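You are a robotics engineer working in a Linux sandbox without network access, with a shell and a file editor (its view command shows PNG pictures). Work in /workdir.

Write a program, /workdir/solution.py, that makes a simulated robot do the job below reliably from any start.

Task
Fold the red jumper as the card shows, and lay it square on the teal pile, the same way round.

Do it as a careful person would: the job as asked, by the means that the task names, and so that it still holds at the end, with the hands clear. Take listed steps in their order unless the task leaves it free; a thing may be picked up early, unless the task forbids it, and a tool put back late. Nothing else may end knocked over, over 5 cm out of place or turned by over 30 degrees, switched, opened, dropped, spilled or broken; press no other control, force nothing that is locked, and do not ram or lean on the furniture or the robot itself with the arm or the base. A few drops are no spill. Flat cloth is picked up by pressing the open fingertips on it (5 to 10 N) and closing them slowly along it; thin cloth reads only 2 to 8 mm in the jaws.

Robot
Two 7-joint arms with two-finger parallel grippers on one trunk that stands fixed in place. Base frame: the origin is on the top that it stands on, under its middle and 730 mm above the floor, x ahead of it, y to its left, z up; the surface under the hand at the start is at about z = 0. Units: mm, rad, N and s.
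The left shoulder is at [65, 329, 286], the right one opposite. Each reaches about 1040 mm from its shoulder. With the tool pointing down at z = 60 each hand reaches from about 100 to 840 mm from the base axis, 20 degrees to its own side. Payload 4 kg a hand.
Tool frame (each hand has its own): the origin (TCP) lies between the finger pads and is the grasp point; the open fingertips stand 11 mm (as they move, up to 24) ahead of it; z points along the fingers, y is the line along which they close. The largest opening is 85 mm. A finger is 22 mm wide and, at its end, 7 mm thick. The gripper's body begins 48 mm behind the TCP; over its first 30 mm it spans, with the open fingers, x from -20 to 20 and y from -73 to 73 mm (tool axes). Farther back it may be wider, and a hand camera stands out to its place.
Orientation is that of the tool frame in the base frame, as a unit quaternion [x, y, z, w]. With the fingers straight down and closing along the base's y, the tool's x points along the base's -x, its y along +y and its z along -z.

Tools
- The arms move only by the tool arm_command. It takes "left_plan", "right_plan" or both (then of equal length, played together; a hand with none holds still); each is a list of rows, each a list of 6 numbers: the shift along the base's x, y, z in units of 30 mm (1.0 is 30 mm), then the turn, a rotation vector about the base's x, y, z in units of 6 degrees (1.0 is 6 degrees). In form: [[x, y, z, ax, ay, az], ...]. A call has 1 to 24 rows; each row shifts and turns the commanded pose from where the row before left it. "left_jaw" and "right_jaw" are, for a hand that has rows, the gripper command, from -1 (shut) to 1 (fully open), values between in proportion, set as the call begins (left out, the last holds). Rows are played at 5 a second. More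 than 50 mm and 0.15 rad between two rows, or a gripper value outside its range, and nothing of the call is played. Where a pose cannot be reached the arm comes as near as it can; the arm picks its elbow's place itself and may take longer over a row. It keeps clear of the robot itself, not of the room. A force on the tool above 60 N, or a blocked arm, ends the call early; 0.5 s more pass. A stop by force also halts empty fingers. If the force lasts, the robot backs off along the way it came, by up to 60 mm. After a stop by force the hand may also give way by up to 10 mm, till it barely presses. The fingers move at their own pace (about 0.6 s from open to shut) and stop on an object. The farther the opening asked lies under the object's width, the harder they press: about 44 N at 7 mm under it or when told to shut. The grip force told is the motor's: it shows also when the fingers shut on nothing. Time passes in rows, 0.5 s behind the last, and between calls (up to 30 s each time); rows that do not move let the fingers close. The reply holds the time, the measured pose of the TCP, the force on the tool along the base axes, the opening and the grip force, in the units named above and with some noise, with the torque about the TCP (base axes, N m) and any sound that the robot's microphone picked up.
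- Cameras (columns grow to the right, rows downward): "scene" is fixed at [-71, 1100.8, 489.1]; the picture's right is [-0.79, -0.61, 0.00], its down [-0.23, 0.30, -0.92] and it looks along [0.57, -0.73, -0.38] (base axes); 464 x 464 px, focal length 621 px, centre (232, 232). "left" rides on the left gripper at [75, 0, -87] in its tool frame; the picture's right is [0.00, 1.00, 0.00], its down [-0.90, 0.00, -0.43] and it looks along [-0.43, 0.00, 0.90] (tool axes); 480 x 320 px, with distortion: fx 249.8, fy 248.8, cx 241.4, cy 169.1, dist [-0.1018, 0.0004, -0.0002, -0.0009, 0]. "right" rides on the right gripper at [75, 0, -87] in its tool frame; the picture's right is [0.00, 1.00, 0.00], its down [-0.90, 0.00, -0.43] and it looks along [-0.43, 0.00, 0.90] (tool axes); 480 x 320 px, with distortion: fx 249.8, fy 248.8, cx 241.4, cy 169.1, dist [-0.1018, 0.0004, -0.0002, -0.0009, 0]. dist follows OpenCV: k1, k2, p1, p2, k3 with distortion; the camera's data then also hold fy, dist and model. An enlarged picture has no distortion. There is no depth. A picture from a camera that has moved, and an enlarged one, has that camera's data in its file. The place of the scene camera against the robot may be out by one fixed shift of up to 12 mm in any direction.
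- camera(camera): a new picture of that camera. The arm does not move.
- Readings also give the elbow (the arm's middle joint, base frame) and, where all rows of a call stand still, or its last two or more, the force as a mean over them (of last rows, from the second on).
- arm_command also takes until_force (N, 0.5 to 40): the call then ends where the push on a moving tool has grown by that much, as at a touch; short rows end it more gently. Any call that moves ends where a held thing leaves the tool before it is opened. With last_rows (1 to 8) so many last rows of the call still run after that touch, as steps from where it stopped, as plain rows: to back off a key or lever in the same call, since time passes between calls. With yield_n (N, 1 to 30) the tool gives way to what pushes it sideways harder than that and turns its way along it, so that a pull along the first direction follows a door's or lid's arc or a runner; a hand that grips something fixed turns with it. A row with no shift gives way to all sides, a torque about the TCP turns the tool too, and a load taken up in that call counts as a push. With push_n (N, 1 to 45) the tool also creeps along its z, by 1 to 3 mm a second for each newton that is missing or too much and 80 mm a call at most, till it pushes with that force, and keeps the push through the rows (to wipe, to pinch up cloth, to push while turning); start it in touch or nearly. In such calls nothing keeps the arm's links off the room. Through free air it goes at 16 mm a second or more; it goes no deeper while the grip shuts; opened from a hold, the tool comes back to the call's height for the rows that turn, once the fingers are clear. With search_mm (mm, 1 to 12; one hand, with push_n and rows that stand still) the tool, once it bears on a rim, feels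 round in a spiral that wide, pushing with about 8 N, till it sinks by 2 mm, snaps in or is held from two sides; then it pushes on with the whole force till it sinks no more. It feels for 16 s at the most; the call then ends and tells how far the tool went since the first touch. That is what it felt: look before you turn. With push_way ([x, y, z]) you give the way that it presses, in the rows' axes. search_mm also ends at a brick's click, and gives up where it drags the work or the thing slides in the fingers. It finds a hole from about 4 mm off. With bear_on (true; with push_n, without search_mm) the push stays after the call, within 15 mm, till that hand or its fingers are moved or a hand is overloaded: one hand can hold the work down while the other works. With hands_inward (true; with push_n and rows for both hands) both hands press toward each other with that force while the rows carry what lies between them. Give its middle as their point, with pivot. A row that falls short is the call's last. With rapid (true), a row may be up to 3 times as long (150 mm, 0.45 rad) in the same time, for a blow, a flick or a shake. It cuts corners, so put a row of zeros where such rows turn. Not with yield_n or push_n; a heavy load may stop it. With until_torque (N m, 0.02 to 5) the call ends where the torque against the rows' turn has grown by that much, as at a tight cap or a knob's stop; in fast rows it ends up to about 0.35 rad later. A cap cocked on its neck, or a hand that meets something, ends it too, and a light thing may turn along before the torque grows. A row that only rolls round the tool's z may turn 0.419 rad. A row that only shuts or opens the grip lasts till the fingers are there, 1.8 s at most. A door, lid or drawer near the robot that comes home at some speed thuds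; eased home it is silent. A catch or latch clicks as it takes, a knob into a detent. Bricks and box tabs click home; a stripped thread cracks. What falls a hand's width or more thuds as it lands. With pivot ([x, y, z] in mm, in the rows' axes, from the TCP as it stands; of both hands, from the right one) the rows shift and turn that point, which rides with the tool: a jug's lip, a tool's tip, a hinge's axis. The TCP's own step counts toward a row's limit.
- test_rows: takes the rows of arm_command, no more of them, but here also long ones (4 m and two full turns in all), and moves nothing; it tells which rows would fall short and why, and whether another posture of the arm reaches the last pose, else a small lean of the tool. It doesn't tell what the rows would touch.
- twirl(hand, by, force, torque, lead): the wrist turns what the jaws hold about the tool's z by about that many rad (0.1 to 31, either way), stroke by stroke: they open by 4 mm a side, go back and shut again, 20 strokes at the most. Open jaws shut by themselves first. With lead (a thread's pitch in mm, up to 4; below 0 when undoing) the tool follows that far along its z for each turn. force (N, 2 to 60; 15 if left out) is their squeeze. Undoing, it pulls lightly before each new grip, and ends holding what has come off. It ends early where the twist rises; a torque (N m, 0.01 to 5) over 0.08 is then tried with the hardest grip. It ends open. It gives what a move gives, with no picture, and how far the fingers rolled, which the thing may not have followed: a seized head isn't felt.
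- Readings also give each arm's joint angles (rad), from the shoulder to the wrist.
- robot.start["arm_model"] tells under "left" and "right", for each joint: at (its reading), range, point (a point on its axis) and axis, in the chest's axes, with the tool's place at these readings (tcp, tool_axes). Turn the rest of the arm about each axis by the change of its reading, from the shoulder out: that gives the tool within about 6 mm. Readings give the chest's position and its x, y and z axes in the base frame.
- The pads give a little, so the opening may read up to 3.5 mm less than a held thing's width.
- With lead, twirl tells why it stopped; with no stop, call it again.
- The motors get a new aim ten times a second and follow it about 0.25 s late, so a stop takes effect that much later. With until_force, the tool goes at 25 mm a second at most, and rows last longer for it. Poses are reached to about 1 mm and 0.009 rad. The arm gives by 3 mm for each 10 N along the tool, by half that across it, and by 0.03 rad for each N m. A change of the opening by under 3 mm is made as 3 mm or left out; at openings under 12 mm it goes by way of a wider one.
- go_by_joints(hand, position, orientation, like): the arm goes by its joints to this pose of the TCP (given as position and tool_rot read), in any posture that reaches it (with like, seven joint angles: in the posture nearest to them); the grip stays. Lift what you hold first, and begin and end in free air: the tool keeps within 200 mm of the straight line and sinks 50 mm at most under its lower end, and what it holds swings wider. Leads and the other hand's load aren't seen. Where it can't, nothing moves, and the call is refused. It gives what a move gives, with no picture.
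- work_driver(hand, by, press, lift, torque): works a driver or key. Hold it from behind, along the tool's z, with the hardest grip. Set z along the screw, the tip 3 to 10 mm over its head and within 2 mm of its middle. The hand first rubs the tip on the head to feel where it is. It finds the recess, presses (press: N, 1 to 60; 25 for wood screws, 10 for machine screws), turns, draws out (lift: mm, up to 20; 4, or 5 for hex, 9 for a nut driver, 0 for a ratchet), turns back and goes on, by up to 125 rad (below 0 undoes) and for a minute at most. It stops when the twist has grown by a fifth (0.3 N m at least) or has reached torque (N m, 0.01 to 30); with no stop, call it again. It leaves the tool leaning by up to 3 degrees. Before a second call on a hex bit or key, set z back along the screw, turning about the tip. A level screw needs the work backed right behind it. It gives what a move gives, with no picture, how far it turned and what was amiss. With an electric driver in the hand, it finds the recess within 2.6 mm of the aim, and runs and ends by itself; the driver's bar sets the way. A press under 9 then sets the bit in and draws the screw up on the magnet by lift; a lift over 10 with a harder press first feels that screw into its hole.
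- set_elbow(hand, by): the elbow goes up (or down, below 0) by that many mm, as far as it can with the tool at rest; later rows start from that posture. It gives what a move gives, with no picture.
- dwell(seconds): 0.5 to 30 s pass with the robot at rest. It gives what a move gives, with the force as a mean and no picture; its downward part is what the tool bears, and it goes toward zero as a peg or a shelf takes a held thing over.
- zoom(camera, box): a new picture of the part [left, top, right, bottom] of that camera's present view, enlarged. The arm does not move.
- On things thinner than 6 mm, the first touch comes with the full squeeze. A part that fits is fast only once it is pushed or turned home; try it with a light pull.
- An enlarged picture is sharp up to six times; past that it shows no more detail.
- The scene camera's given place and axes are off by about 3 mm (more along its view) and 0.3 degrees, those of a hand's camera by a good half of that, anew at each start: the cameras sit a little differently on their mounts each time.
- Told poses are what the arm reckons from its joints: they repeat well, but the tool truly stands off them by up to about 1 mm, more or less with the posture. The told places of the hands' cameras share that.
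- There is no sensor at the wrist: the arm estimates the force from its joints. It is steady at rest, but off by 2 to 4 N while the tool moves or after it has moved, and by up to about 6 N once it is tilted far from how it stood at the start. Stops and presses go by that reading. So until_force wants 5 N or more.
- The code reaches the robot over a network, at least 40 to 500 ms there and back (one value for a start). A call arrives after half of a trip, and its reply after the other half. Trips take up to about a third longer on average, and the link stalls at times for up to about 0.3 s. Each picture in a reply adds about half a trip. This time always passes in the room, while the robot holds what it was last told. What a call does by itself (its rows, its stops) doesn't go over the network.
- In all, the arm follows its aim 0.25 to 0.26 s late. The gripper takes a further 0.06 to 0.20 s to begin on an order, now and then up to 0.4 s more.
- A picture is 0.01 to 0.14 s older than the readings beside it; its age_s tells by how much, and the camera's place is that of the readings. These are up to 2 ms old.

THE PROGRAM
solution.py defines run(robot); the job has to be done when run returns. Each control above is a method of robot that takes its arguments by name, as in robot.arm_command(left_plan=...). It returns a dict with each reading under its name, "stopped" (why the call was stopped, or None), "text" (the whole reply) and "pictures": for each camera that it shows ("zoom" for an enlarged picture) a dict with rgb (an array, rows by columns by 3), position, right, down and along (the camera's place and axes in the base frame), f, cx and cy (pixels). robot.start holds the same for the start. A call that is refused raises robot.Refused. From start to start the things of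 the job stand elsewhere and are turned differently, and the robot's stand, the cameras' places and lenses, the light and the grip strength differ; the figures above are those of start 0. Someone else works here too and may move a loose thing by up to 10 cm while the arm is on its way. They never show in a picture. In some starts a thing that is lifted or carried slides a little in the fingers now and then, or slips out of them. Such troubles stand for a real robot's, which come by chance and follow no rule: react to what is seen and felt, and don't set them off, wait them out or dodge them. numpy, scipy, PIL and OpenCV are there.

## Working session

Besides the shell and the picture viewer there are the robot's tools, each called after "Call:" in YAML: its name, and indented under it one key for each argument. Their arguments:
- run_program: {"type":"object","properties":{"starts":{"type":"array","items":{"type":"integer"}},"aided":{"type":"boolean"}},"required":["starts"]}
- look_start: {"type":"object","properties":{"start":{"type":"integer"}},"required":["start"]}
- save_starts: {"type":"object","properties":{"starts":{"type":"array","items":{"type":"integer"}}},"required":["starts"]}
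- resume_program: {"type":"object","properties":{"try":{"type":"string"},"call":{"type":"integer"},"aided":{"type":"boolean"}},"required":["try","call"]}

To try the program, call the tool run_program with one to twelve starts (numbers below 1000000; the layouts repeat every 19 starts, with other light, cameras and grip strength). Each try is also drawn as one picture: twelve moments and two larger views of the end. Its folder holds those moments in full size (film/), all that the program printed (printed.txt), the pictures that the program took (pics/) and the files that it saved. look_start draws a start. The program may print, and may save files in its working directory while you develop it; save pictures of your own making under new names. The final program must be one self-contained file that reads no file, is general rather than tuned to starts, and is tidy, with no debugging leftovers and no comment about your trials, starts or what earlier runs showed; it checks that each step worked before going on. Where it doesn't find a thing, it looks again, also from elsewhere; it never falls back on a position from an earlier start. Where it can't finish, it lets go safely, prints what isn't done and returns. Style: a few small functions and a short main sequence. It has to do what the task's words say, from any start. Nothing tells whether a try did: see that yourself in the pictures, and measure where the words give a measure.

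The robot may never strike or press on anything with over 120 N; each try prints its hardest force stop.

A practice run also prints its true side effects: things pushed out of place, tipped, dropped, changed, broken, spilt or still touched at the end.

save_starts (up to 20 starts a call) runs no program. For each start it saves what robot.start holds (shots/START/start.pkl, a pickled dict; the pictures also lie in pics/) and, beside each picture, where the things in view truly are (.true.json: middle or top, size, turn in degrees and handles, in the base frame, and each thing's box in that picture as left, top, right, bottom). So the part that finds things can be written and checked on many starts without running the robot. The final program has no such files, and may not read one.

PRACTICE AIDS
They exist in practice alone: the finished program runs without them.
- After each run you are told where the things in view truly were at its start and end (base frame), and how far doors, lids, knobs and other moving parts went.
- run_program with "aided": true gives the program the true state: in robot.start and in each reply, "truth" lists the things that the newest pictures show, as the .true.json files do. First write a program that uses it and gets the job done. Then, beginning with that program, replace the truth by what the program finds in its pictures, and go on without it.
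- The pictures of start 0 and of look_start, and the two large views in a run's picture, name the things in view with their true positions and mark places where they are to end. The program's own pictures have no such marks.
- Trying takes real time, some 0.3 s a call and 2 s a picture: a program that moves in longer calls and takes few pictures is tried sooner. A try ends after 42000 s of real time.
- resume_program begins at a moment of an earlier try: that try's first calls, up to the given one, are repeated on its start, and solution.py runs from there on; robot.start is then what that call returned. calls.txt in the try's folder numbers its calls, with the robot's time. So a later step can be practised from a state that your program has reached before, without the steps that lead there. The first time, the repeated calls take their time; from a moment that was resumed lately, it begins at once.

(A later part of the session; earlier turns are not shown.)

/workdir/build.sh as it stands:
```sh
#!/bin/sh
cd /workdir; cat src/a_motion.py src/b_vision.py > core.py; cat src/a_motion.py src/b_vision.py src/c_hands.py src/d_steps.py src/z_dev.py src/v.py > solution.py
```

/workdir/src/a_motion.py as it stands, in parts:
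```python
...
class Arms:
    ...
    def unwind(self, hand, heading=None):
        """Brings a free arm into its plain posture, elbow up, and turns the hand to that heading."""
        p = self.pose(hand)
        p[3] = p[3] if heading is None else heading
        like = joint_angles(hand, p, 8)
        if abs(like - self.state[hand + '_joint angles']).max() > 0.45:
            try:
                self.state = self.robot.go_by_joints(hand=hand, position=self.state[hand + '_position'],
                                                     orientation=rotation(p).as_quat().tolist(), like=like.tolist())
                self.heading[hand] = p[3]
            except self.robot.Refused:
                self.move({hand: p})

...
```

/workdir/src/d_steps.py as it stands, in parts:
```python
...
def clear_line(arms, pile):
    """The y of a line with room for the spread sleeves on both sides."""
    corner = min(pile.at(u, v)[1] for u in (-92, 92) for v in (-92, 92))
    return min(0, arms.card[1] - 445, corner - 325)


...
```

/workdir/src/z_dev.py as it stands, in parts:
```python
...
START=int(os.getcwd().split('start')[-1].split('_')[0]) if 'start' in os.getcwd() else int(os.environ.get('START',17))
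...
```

View /workdir/runs/019_start28/film.png

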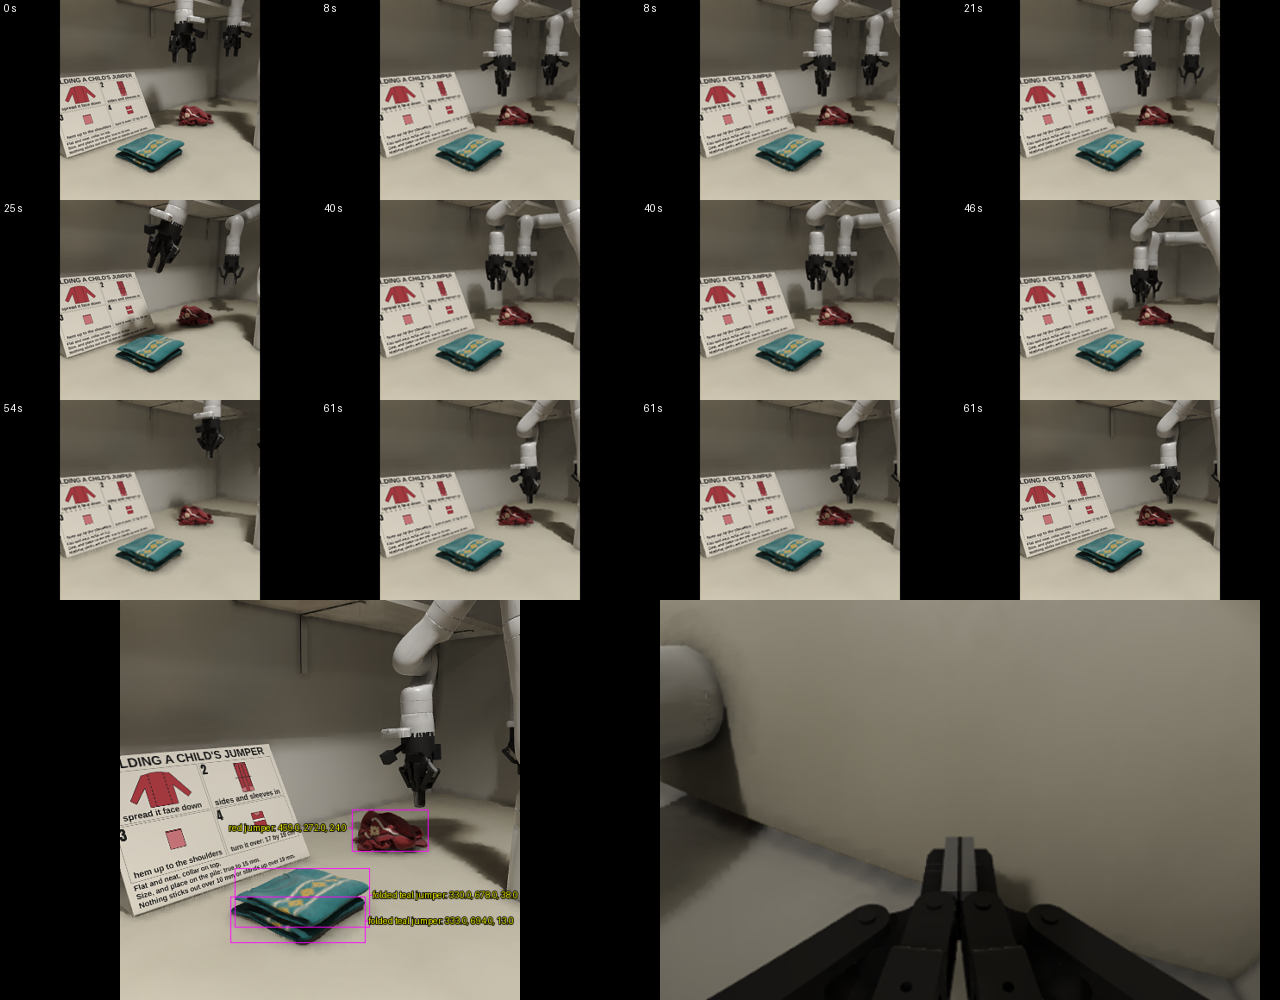

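```bash
cd /workdir; for s in 20 32 33 19; do echo == $s; grep -E "^\[" runs/019_start$s/log.txt | grep -v shut | sed -E 's/ real=[0-9]+//; s/ F\[[^]]*\]//g; s/ w[0-9.]+//g' | cut -c1-130 | awk '{printf "%s%s", $0, (NR%2?"  |  ":"\n")}' | sed -E 's/t=[0-9.]+ //g; s/, /,/g'; echo; done | head -70
```

```text
== 20
[heap] l:[515,391,180,90,0,0] sw12 r:[515,173,181,-90,0,0] sw6  |  [down] l:[519,363,115,-106,0,0] sw10 r:[560,192,98,-53,2,2] sw12
[up] l:[330,335,330,90,0,0] sw2 r:[330,-335,329,90,0,0] sw-2  |  [drawn] l:[462,316,115,70,0,0] sw-2 r:[464,-316,11,110,0,0] sw12
[look] l:[383,130,381,90,0,6] sw0 r:[383,-130,381,-90,0,-6] sw-2  |  [down] l:[249,112,-1,89,0,0] sw4 r:[249,-112,-1,-89,0,0] sw4
[flipped] l:[648,112,9,90,-5,0] sw10 r:[647,-112,8,-90,-5,-1] sw10  |  [look] l:[384,131,380,90,0,6] sw6 r:[384,-130,380,-90,0,-6] sw6
[down] l:[355,144,1,0,0,-6] sw10 r:[632,124,2,0,6,-4] sw20  |  [laid] l:[355,48,17,0,6,25] sw2 r:[632,70,12,0,0,25] sw34
[look] l:[384,131,381,90,0,6] sw0 r:[382,-130,380,-90,0,-6] sw4  |  [down] l:[425,273,115,-8,-1,-6] sw18 r:[383,-330,220,-45,0,0] sw2
[laid] l:[578,-25,15,79,-18,3] sw10 r:[383,-330,220,-45,0,0] sw2  |  [look] l:[383,130,380,90,0,6] sw2 r:[383,-131,380,-90,0,-6] sw6
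[down] l:[631,-123,2,0,6,4] sw14 r:[356,-145,1,0,0,6] sw10  |  [laid] l:[631,-69,10,0,0,-25] sw28 r:[356,-49,15,0,6,-25] sw2
[look] l:[383,130,379,90,0,6] sw2 r:[384,-130,380,-90,0,-6] sw0  |  [down] l:[383,330,220,45,0,0] sw0 r:[425,-273,1,8,-1,6] sw16
[laid] l:[383,330,220,45,0,0] sw0 r:[578,24,15,-79,-17,-3] sw12  |  [look] l:[383,130,380,90,0,6] sw2 r:[383,-130,380,-90,0,-6] sw4
[down] l:[640,62,3,90,-6,-10] sw6 r:[641,-62,3,-90,-6,10] sw8  |  [laid] l:[335,62,23,90,22,-10] sw-12 r:[335,-63,23,-90,22,10] sw-12
[look] l:[382,130,379,90,0,6] sw-4 r:[383,-130,380,-90,0,-6] sw-4  |  [down] l:[317,64,6,90,12,-12] sw-2 r:[316,-64,5,90,12,10] sw-6
[lifted] l:[416,65,235,90,0,-12] sw16 r:[417,-66,234,90,0,10] sw22  |  [over] l:[226,651,234,125,7,-10] sw-2 r:[300,545,234,123,5,41] sw42
[placed] l:[346,735,69,125,-18,-27] sw-4 r:[422,630,75,105,18,66] sw40  |  [end] l:[374,599,301,90,20,12] sw0 r:[382,218,218,45,0,0] sw10

== 32
[heap] l:[501,435,181,90,0,0] sw10 r:[501,214,180,-87,1,2] sw6  |  [down] l:[486,396,116,-92,0,0] sw10 r:[567,243,99,-38,7,8] sw10
[up] l:[330,336,331,90,0,0] sw0 r:[330,-335,329,90,0,0] sw-2  |  [drawn] l:[463,317,114,70,-1,0] sw2 r:[463,-316,12,110,0,0] sw10
[look] l:[382,129,381,90,0,6] sw4 r:[382,-130,380,-90,0,-6] sw-4  |  [down] l:[248,112,-1,89,0,0] sw4 r:[249,-112,-1,-89,0,0] sw4
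[flipped] l:[647,112,10,90,-5,0] sw8 r:[648,-112,8,-90,-5,0] sw12  |  [look] l:[384,130,380,90,0,6] sw4 r:[383,-130,380,-90,0,-6] sw6
[down] l:[356,144,1,0,0,-6] sw8 r:[631,122,2,0,6,-4] sw22  |  [laid] l:[356,48,16,0,6,25] sw0 r:[631,70,10,0,0,25] sw36
[look] l:[383,130,379,90,0,5] sw-2 r:[383,-129,380,-90,0,-5] sw6  |  [down] l:[426,275,114,-8,-1,-6] sw18 r:[383,-331,220,-45,0,0] sw2
[laid] l:[578,-24,15,79,-18,3] sw8 r:[383,-331,220,-45,0,0] sw2  |  [look] l:[382,130,381,90,0,6] sw2 r:[383,-130,380,-90,0,-6] sw6
[down] l:[632,-123,1,0,6,4] sw14 r:[355,-144,1,0,0,6] sw10  |  [laid] l:[631,-69,9,0,0,-25] sw28 r:[355,-48,16,0,6,-25] sw2
[look] l:[382,130,381,90,0,6] sw2 r:[383,-130,381,-90,0,-6] sw0  |  [down] l:[383,330,220,45,0,0] sw0 r:[425,-273,1,8,-1,6] sw16
[laid] l:[383,330,220,45,0,0] sw0 r:[578,25,15,-79,-17,-3] sw10  |  [look] l:[382,131,380,90,0,6] sw2 r:[384,-131,381,-90,0,-6] sw4
[down] l:[640,62,3,90,-6,-10] sw6 r:[641,-61,3,-90,-6,10] sw8  |  [laid] l:[336,61,23,90,22,-10] sw-12 r:[336,-62,23,-90,22,10] sw-14
[look] l:[382,130,380,90,0,6] sw-4 r:[383,-131,380,-90,0,-6] sw-4  |  [down] l:[312,65,4,90,8,-12] sw4 r:[312,-64,4,90,8,10] sw2
[lifted] l:[408,65,235,90,0,-12] sw12 r:[407,-66,235,90,0,10] sw16  |  [over] l:[242,714,241,90,0,-12] sw0 r:[242,583,241,90,1,46] sw30
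[placed] l:[395,715,71,90,-30,-12] sw-4 r:[396,584,69,75,2,54] sw42  |  [end] l:[368,600,299,90,20,12] sw0 r:[383,219,220,45,0,0] sw18

== 33
[heap] l:[470,298,180,90,0,0] sw20 r:[471,77,180,-90,0,0] sw4  |  [down] l:[473,268,115,-110,0,-1] sw10 r:[501,101,102,-57,0,0] sw8
[up] l:[320,336,329,90,0,0] sw2 r:[319,-336,330,90,0,0] sw-6  |  [drawn] l:[419,316,87,70,0,0] sw0 r:[419,-316,12,110,0,0] sw12
[look] l:[338,131,380,90,0,6] sw2 r:[338,-130,381,-90,0,-6] sw2  |  [down] l:[204,112,-1,82,0,0] sw4 r:[205,-112,-1,-81,0,0] sw4
[flipped] l:[603,111,8,90,-5,0] sw8 r:[603,-112,8,-90,-5,0] sw6  |  [look] l:[339,130,380,90,0,6] sw4 r:[339,-131,380,-90,0,-6] sw4
[down] l:[312,144,80,0,0,-6] sw8 r:[587,123,62,0,0,-5] sw38  |  [laid] l:[311,48,16,0,6,24] sw4 r:[588,70,11,0,0,25] sw46
[look] l:[339,130,379,90,0,6] sw2 r:[339,-129,381,-90,0,-6] sw10  |  [down] l:[381,273,106,-8,-1,-6] sw16 r:[340,-330,221,-45,0,0] sw2
[laid] l:[534,-24,15,79,-17,4] sw10 r:[340,-330,221,-45,0,0] sw2  |  [look] l:[339,129,380,90,0,6] sw2 r:[339,-130,379,-90,0,-6] sw10
[down] l:[588,-123,1,0,0,6] sw36 r:[312,-144,1,0,0,6] sw12  |  [laid] l:[588,-69,11,0,0,-25] sw46 r:[312,-48,16,0,6,-25] sw12
[look] l:[339,131,380,90,0,6] sw8 r:[339,-130,380,-90,0,-6] sw4  |  [down] l:[340,329,220,45,0,0] sw2 r:[380,-273,1,8,-1,6] sw14
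[laid] l:[340,329,220,45,0,0] sw2 r:[534,25,16,-79,-17,-4] sw10  |  [look] l:[338,130,380,90,0,6] sw10 r:[339,-130,380,-90,0,-6] sw2
[down] l:[596,63,3,90,-6,-10] sw28 r:[597,-63,3,-90,-6,10] sw26  |  [laid] l:[291,63,23,90,21,-7] sw-18 r:[292,-63,23,-91,21,7] sw-16
[look] l:[339,130,381,90,0,6] sw-4 r:[338,-130,381,-90,0,-6] sw-4  |  [down] l:[271,64,4,90,11,-10] sw-4 r:[271,-64,4,90,12,10] sw-12
[lifted] l:[372,66,235,90,0,-12] sw12 r:[371,-65,235,90,0,10] sw34  |  [over] l:[242,745,234,56,-7,-10] sw8 r:[170,638,234,60,-13,57] sw58
[placed] l:[362,665,70,56,-32,7] sw4 r:[290,556,70,51,-10,42] sw56  |  [end] l:[316,594,301,90,20,12] sw0 r:[338,213,220,45,0,0] sw36

== 19
[heap] l:[379,215,180,90,0,0] sw22 r:[379,-4,180,-90,0,0] sw6  |  [down] l:[390,204,116,-102,0,0] sw12 r:[443,39,102,-49,0,0] sw10
[up] l:[311,335,331,90,0,0] sw0 r:[310,-337,330,90,0,0] sw-6  |  [drawn] l:[411,316,12,70,0,0] sw2 r:[411,-315,11,110,0,0] sw12
[look] l:[330,130,381,90,0,6] sw4 r:[330,-130,380,-90,0,-6] sw2  |  [down] l:[197,112,2,80,0,0] sw4 r:[197,-113,-1,-80,0,0] sw4
[flipped] l:[595,111,9,90,-5,0] sw8 r:[595,-112,9,-90,-6,0] sw10  |  [look] l:[330,130,380,90,0,6] sw4 r:[331,-130,380,-90,0,-6] sw4
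[down] l:[304,144,115,0,0,-6] sw18 r:[579,123,1,0,0,-6] sw40  |  [laid] l:[304,48,107,0,6,25] sw22 r:[579,69,12,0,0,25] sw48
[look] l:[331,130,380,90,0,6] sw6 r:[331,-130,380,-90,0,-6] sw10  |  [down] l:[373,274,68,-8,-1,-6] sw12 r:[332,-330,220,-45,0,-1] sw0
[laid] l:[525,-24,14,79,-18,4] sw6 r:[332,-330,220,-45,0,-1] sw0  |  [look] l:[332,129,381,90,0,6] sw2 r:[332,-130,381,-90,0,-6] sw10
[down] l:[580,-123,1,0,0,6] sw36 r:[304,-145,1,0,0,6] sw12  |  [laid] l:[579,-69,11,0,0,-25] sw46 r:[304,-48,16,0,6,-25] sw12
[look] l:[330,131,380,90,0,6] sw8 r:[331,-130,380,-90,0,-6] sw4  |  [down] l:[332,329,220,45,0,0] sw0 r:[374,-273,1,8,-1,6] sw16
[laid] l:[332,329,220,45,0,0] sw0 r:[526,23,16,-79,-18,-4] sw12  |  [look] l:[331,130,379,90,0,6] sw10 r:[331,-130,380,-90,0,-6] sw4
[down] l:[588,62,3,90,-6,-10] sw28 r:[588,-62,3,-90,-6,10] sw30  |  [laid] l:[284,63,102,90,22,-10] sw-12 r:[283,-63,23,-91,21,7] sw-16
[look] l:[331,130,380,90,0,6] sw-8 r:[332,-130,379,-90,0,-6] sw-4  |  [down] l:[265,64,91,90,8,-12] sw8 r:[265,-65,3,90,8,10] sw-4
[lifted] l:[363,66,235,90,0,-12] sw10 r:[364,-65,235,90,0,10] sw24  |  [over] l:[183,653,234,104,3,-12] sw-4 r:[216,528,235,104,-3,35] sw50
[placed] l:[326,690,70,104,-26,-19] sw-12 r:[357,563,69,90,-5,47] sw56  |  [end] l:[324,562,301,90,20,12] sw2 r:[332,182,220,45,0,0] sw26
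```

```bash
cd /workdir; sed -i 's/like = joint_angles(hand, p, 8)/like = joint_angles(hand, p, 0)/' src/a_motion.py; sed -i 's/return min(0, arms.card\[1\] - 445, corner - 325)/return min(max(0, arms.card[1] - 610), arms.card[1] - 445, corner - 325)/' src/d_steps.py
cat > src/v.py <<'E'
V=dict(single=0,cuff_v=25,land=18,bite=38,tilt=12,press=1,steps=3,roll=-30)
V.update({0:dict(tilt=8),1:dict(),2:dict(tilt=18,single=1),3:dict(bite=30,single=1),5:dict(bite=30,tilt=18,single=1),6:dict(single=1),8:dict(steps=1),9:dict(tilt=18,single=1),12:dict(roll=-45,bite=30,single=1),13:dict(bite=30,tilt=8),14:dict(press=3),15:dict(roll=-45,cuff_v=55)}.get(START%19,{}))
E
./build.sh; Q=1 python my/dry.py 9 13 14| grep -v "^    [a-z]"
```

```text
===== 9
variant {'single': 0, 'cuff_v': 25, 'land': 18, 'bite': 38, 'tilt': 12, 'press': 1, 'steps': 3, 'roll': -30} card [522. 702.] pile [330. 678.] 9 y 92.0
   KIN left [250. 201.  57.] [250. 163. 365.] 265 [ 0.48  0.44 -0.31  2.46  0.59  0.4  -2.9 ] gap 184 []
   KIN left [356. 198.  71.] [341. 189. 380.] 328 [ 0.23  0.46 -0.3   2.26  0.44  0.44 -0.9 ] gap 131 []
   KIN right [398.  26. 141.] [315. -27. 435.] 423 [ 0.65  0.46 -0.3   1.95  0.51  0.49 -2.89] gap 164 []
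   KIN left [307. 155.  93.] [249. 172. 397.] 271 [ 0.37  0.33 -0.41  2.44  0.79  0.3  -3.07] gap 158 []
   KIN left [313. 158. 108.] [249. 185. 410.] 269 [ 0.26  0.27 -0.47  2.45  0.71  0.3  -2.95] gap 162 []
   KIN left [339. 159.  45.] [296. 199. 349.] 277 [ 0.29  0.51 -0.28  2.42  1.23  0.1   2.97] gap 165 []
   KIN right [429. 606.  86.] [346. 326. 187.] 722 [ 1.14  1.55 -0.14  0.38 -1.63  0.09  1.85] gap 279 []
rows 529
===== 13
variant {'single': 0, 'cuff_v': 25, 'land': 18, 'bite': 38, 'tilt': 12, 'press': 1, 'steps': 3, 'roll': -30} card [518. 684.] pile [328. 644.] 0 y 74.0
   KIN left [246. 186.  57.] [246. 159. 366.] 265 [ 0.5   0.44 -0.32  2.46  0.56  0.37 -2.89] gap 200 []
   KIN left [353. 180.  71.] [345. 170. 380.] 340 [ 0.29  0.48 -0.29  2.22  0.38  0.48 -0.89] gap 131 []
   KIN right [394.   8. 141.] [311. -45. 435.] 408 [ 0.61  0.44 -0.31  2.    0.52  0.47 -2.89] gap 164 []
   KIN left [303. 137.  93.] [239. 155. 396.] 273 [ 0.45  0.34 -0.4   2.44  0.88  0.31  3.06] gap 158 []
   KIN left [309. 141. 109.] [245. 178. 410.] 269 [ 0.3   0.28 -0.47  2.45  0.71  0.27 -2.98] gap 166 []
   KIN left [335. 142.  45.] [292. 188. 348.] 279 [ 0.34  0.52 -0.28  2.42  1.32  0.09  2.83] gap 168 []
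rows 526
===== 14
variant {'single': 0, 'cuff_v': 25, 'land': 18, 'bite': 38, 'tilt': 12, 'press': 1, 'steps': 3, 'roll': -30} card [473. 670.] pile [278. 641.] -33 y 60.0
   KIN left [202. 168. 107.] [202. 122. 414.] 283 [ 0.59  0.28 -0.46  2.41  0.34  0.64 -2.9 ] gap 175 []
   KIN left [202. 168.  26.] [202. 122. 332.] 256 [ 0.78  0.56 -0.26  2.49  0.76  0.32  2.95] gap 175 []
   KIN right [348.  -6. 141.] [265. -59. 435.] 371 [ 0.64  0.37 -0.36  2.12  0.62  0.44 -3.06] gap 164 []
   KIN left [257. 122.  93.] [196. 126. 397.] 269 [ 0.65  0.32 -0.41  2.45  0.83  0.4   2.88] gap 153 []
   KIN left [263. 124. 175.] [199. 130. 478.] 310 [-0.01  0.13 -1.07  2.32  0.45  0.69 -2.95] gap 174 []
rows 526
```

Call:
run_program:
  starts: [380,381,382,383,385,386,388,389,392,393,394,395]
  aided: true

```text
start 380: the program ran to its end; ended at 238 s after 115 calls; force stops 0; side effects: none; picture: runs/020_start380/film.png
truly, at the start (base frame, mm): red jumper middle [374.0, 121.0, 24.0], its own corners (two of the hem, then the upper outer ends) [[390.0, 217.0, 5.0], [460.0, 32.0, 3.0], [397.0, 78.0, 9.0], [319.0, 117.0, 3.0]], the middle of its top edge [440.0, 143.0, 1.0], 20% lying open; folding card middle [558.0, 605.0, 133.0], turned -88.0 degrees; folded teal jumper middle [288.0, 612.0, 38.0], turned -74.0 degrees; folded teal jumper middle [289.0, 633.0, 13.0], turned -77.0 degrees
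truly, at the end (base frame, mm): red jumper middle [283.0, 610.0, 71.0], its own corners (two of the hem, then the upper outer ends) [[251.0, 578.0, 70.0], [262.0, 614.0, 86.0], [352.0, 601.0, 63.0], [312.0, 658.0, 64.0]], the middle of its top edge [320.0, 614.0, 82.0], 19% lying open; folded teal jumper middle [288.0, 612.0, 38.0], turned -74.0 degrees; folded teal jumper middle [289.0, 633.0, 13.0], turned -77.0 degrees; folding card middle [558.0, 605.0, 133.0], turned -88.0 degrees

start 381: the program ran to its end; ended at 226 s after 114 calls; force stops 0; side effects: none; picture: runs/020_start381/film.png
truly, at the start (base frame, mm): red jumper middle [493.0, 283.0, 24.0], its own corners (two of the hem, then the upper outer ends) [[519.0, 377.0, 5.0], [569.0, 186.0, 3.0], [512.0, 237.0, 9.0], [439.0, 285.0, 3.0]], the middle of its top edge [561.0, 298.0, 1.0], 20% lying open; folded teal jumper middle [336.0, 649.0, 38.0], turned -54.0 degrees; folding card middle [610.0, 670.0, 133.0], turned -90.0 degrees; folded teal jumper middle [338.0, 664.0, 13.0], turned -56.0 degrees
truly, at the end (base frame, mm): red jumper middle [332.0, 656.0, 67.0], its own corners (two of the hem, then the upper outer ends) [[316.0, 628.0, 78.0], [314.0, 638.0, 80.0], [375.0, 681.0, 57.0], [357.0, 711.0, 61.0]], the middle of its top edge [371.0, 670.0, 79.0], 25% lying open; folded teal jumper middle [336.0, 649.0, 38.0], turned -54.0 degrees; folded teal jumper middle [338.0, 664.0, 13.0], turned -56.0 degrees; folding card middle [610.0, 670.0, 133.0], turned -90.0 degrees

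start 382: the program ran to its end; ended at 227 s after 96 calls; force stops 0; side effects: jumper is still touched; picture: runs/020_start382/film.png
truly, at the start (base frame, mm): red jumper middle [384.0, -32.0, 24.0], its own corners (two of the hem, then the upper outer ends) [[404.0, 64.0, 5.0], [466.0, -124.0, 3.0], [405.0, -76.0, 9.0], [329.0, -33.0, 3.0]], the middle of its top edge [451.0, -12.0, 1.0], 20% lying open; folding card middle [554.0, 309.0, 133.0], turned -91.0 degrees
truly, at the end (base frame, mm): red jumper middle [355.0, -217.0, 32.0], its own corners (two of the hem, then the upper outer ends) [[289.0, -168.0, 79.0], [411.0, -154.0, 29.0], [238.0, -313.0, 10.0], [412.0, -120.0, 4.0]], the middle of its top edge [273.0, -191.0, 2.0], 24% lying open

start 383: the program ran to its end; ended at 248 s after 126 calls; force stops 0; side effects: none; picture: runs/020_start383/film.png
truly, at the start (base frame, mm): red jumper middle [531.0, 23.0, 24.0], its own corners (two of the hem, then the upper outer ends) [[514.0, 119.0, 5.0], [641.0, -33.0, 3.0], [567.0, -10.0, 9.0], [480.0, 1.0, 3.0]], the middle of its top edge [586.0, 65.0, 1.0], 20% lying open; folding card middle [604.0, 410.0, 133.0], turned -89.0 degrees; folded teal jumper middle [326.0, 434.0, 38.0], turned -102.0 degrees; folded teal jumper middle [333.0, 440.0, 13.0], turned -105.0 degrees
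truly, at the end (base frame, mm): red jumper middle [312.0, 424.0, 61.0], its own corners (two of the hem, then the upper outer ends) [[359.0, 378.0, 57.0], [321.0, 320.0, 6.0], [360.0, 399.0, 63.0], [371.0, 439.0, 57.0]], the middle of its top edge [372.0, 421.0, 84.0], 24% lying open; folded teal jumper middle [326.0, 434.0, 38.0], turned -102.0 degrees; folded teal jumper middle [333.0, 440.0, 13.0], turned -105.0 degrees; folding card middle [604.0, 410.0, 133.0], turned -89.0 degrees

start 385: the program ran to its end; ended at 283 s after 126 calls; force stops 0; side effects: none; picture: runs/020_start385/film.png
truly, at the start (base frame, mm): red jumper middle [423.0, -104.0, 24.0], its own corners (two of the hem, then the upper outer ends) [[455.0, -12.0, 5.0], [494.0, -206.0, 3.0], [439.0, -151.0, 9.0], [369.0, -99.0, 3.0]], the middle of its top edge [492.0, -93.0, 1.0], 20% lying open; folding card middle [557.0, 319.0, 133.0], turned -89.0 degrees; folded teal jumper middle [288.0, 343.0, 38.0], turned -71.0 degrees; folded teal jumper middle [289.0, 363.0, 13.0], turned -74.0 degrees
truly, at the end (base frame, mm): red jumper middle [255.0, 347.0, 70.0], its own corners (two of the hem, then the upper outer ends) [[329.0, 292.0, 74.0], [213.0, 345.0, 67.0], [275.0, 359.0, 98.0], [218.0, 388.0, 85.0]], the middle of its top edge [269.0, 396.0, 88.0], 26% lying open; folded teal jumper middle [288.0, 343.0, 38.0], turned -71.0 degrees; folded teal jumper middle [289.0, 363.0, 13.0], turned -74.0 degrees; folding card middle [557.0, 319.0, 133.0], turned -89.0 degrees

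start 386: the program ran to its end; ended at 114 s after 44 calls; force stops 0; side effects: none; picture: runs/020_start386/film.png
truly, at the start (base frame, mm): red jumper middle [479.0, -91.0, 24.0], its own corners (two of the hem, then the upper outer ends) [[520.0, -2.0, 5.0], [540.0, -199.0, 3.0], [491.0, -139.0, 9.0], [426.0, -80.0, 3.0]], the middle of its top edge [549.0, -86.0, 1.0], 20% lying open; folded teal jumper middle [331.0, 268.0, 38.0], turned -66.0 degrees; folded teal jumper middle [331.0, 287.0, 13.0], turned -69.0 degrees; folding card middle [614.0, 325.0, 133.0], turned -89.0 degrees
truly, at the end (base frame, mm): red jumper middle [487.0, -225.0, 6.0], its own corners (two of the hem, then the upper outer ends) [[421.0, 69.0, 17.0], [480.0, -461.0, 17.0], [379.0, -361.0, 1.0], [388.0, -174.0, 14.0]], the middle of its top edge [332.0, -202.0, 2.0], 77% lying open; folding card middle [614.0, 325.0, 133.0], turned -89.0 degrees

start 388: the program ran to its end; ended at 236 s after 114 calls; force stops 0; side effects: none; picture: runs/020_start388/film.png
truly, at the start (base frame, mm): red jumper middle [486.0, -28.0, 24.0], its own corners (two of the hem, then the upper outer ends) [[475.0, 70.0, 5.0], [593.0, -89.0, 3.0], [520.0, -63.0, 9.0], [434.0, -46.0, 3.0]], the middle of its top edge [544.0, 12.0, 1.0], 20% lying open; folding card middle [613.0, 417.0, 133.0], turned -90.0 degrees; folded teal jumper middle [334.0, 461.0, 38.0], turned -109.0 degrees; folded teal jumper middle [339.0, 465.0, 13.0], turned -112.0 degrees
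truly, at the end (base frame, mm): red jumper middle [322.0, 471.0, 69.0], its own corners (two of the hem, then the upper outer ends) [[265.0, 447.0, 68.0], [303.0, 519.0, 62.0], [338.0, 381.0, 63.0], [383.0, 490.0, 57.0]], the middle of its top edge [401.0, 443.0, 75.0], 23% lying open; folded teal jumper middle [334.0, 461.0, 38.0], turned -109.0 degrees; folded teal jumper middle [339.0, 465.0, 13.0], turned -112.0 degrees; folding card middle [613.0, 417.0, 133.0], turned -90.0 degrees

start 389: the program ran to its end; ended at 264 s after 126 calls; force stops 0; side effects: none; picture: runs/020_start389/film.png
truly, at the start (base frame, mm): red jumper middle [459.0, 272.0, 24.0], its own corners (two of the hem, then the upper outer ends) [[469.0, 369.0, 5.0], [550.0, 189.0, 3.0], [485.0, 230.0, 9.0], [404.0, 265.0, 3.0]], the middle of its top edge [524.0, 298.0, 1.0], 20% lying open; folded teal jumper middle [330.0, 678.0, 38.0], turned -81.0 degrees; folding card middle [610.0, 702.0, 133.0], turned -90.0 degrees; folded teal jumper middle [333.0, 694.0, 13.0], turned -84.0 degrees
truly, at the end (base frame, mm): red jumper middle [315.0, 679.0, 69.0], its own corners (two of the hem, then the upper outer ends) [[300.0, 654.0, 77.0], [290.0, 681.0, 77.0], [360.0, 664.0, 56.0], [351.0, 693.0, 62.0]], the middle of its top edge [401.0, 685.0, 68.0], 24% lying open; folded teal jumper middle [331.0, 678.0, 38.0], turned -81.0 degrees; folded teal jumper middle [333.0, 694.0, 13.0], turned -84.0 degrees; folding card middle [610.0, 702.0, 133.0], turned -90.0 degrees

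start 392: the program ran to its end; ended at 247 s after 126 calls; force stops 0; side effects: none; picture: runs/020_start392/film.png
truly, at the start (base frame, mm): red jumper middle [394.0, -89.0, 24.0], its own corners (two of the hem, then the upper outer ends) [[406.0, 8.0, 5.0], [483.0, -174.0, 3.0], [419.0, -131.0, 9.0], [339.0, -95.0, 3.0]], the middle of its top edge [459.0, -64.0, 1.0], 20% lying open; folding card middle [555.0, 346.0, 133.0], turned -90.0 degrees
truly, at the end (base frame, mm): red jumper middle [261.0, 424.0, 73.0], its own corners (two of the hem, then the upper outer ends) [[218.0, 417.0, 74.0], [234.0, 434.0, 88.0], [280.0, 376.0, 62.0], [323.0, 402.0, 67.0]], the middle of its top edge [323.0, 357.0, 68.0], 19% lying open; folded teal jumper middle [272.0, 388.0, 38.0], turned -111.0 degrees; folded teal jumper middle [276.0, 392.0, 13.0], turned -114.0 degrees; folding card middle [555.0, 346.0, 133.0], turned -90.0 degrees

start 393: the program ran to its end; ended at 106 s after 42 calls; force stops 0; side effects: none; picture: runs/020_start393/film.png
truly, at the start (base frame, mm): red jumper middle [481.0, 312.0, 24.0], its own corners (two of the hem, then the upper outer ends) [[479.0, 410.0, 5.0], [582.0, 241.0, 3.0], [512.0, 274.0, 9.0], [428.0, 298.0, 3.0]], the middle of its top edge [542.0, 346.0, 1.0], 20% lying open; folded teal jumper middle [328.0, 644.0, 38.0], turned -90.0 degrees; folded teal jumper middle [335.0, 652.0, 13.0], turned -93.0 degrees; folding card middle [605.0, 684.0, 133.0], turned -88.0 degrees
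truly, at the end (base frame, mm): red jumper middle [487.0, 6.0, 6.0], its own corners (two of the hem, then the upper outer ends) [[422.0, 311.0, 22.0], [476.0, -223.0, 11.0], [388.0, -140.0, 2.0], [376.0, 65.0, 29.0]], the middle of its top edge [327.0, 12.0, 2.0], 75% lying open

start 394: the program ran to its end; ended at 87 s after 36 calls; force stops 1, the hardest at 68 N; side effects: none; picture: runs/020_start394/film.png
truly, at the start (base frame, mm): red jumper middle [441.0, 191.0, 24.0], its own corners (two of the hem, then the upper outer ends) [[473.0, 283.0, 5.0], [511.0, 89.0, 3.0], [457.0, 144.0, 9.0], [387.0, 196.0, 3.0]], the middle of its top edge [510.0, 202.0, 1.0], 20% lying open; folded teal jumper middle [278.0, 641.0, 38.0], turned -123.0 degrees; folding card middle [561.0, 670.0, 133.0], turned -88.0 degrees; folded teal jumper middle [285.0, 643.0, 13.0], turned -125.0 degrees
truly, at the end (base frame, mm): red jumper middle [439.0, 26.0, 5.0], its own corners (two of the hem, then the upper outer ends) [[400.0, 364.0, 32.0], [434.0, -261.0, 5.0], [343.0, -134.0, 1.0], [328.0, 165.0, 1.0]], the middle of its top edge [305.0, 9.0, 2.0], 86% lying open

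start 395: the program ran to its end; ended at 236 s after 118 calls; force stops 0; side effects: none; picture: runs/020_start395/film.png
truly, at the start (base frame, mm): red jumper middle [530.0, -53.0, 24.0], its own corners (two of the hem, then the upper outer ends) [[553.0, 43.0, 5.0], [610.0, -147.0, 3.0], [550.0, -97.0, 9.0], [475.0, -52.0, 3.0]], the middle of its top edge [598.0, -35.0, 1.0], 20% lying open; folded teal jumper middle [320.0, 398.0, 38.0], turned -109.0 degrees; folded teal jumper middle [324.0, 402.0, 13.0], turned -112.0 degrees; folding card middle [606.0, 446.0, 133.0], turned -93.0 degrees
truly, at the end (base frame, mm): red jumper middle [309.0, 410.0, 69.0], its own corners (two of the hem, then the upper outer ends) [[328.0, 380.0, 66.0], [286.0, 436.0, 81.0], [351.0, 373.0, 66.0], [354.0, 429.0, 56.0]], the middle of its top edge [395.0, 378.0, 56.0], 22% lying open; folded teal jumper middle [320.0, 398.0, 38.0], turned -109.0 degrees; folded teal jumper middle [324.0, 402.0, 13.0], turned -112.0 degrees; folding card middle [606.0, 446.0, 133.0], turned -93.0 degrees
```

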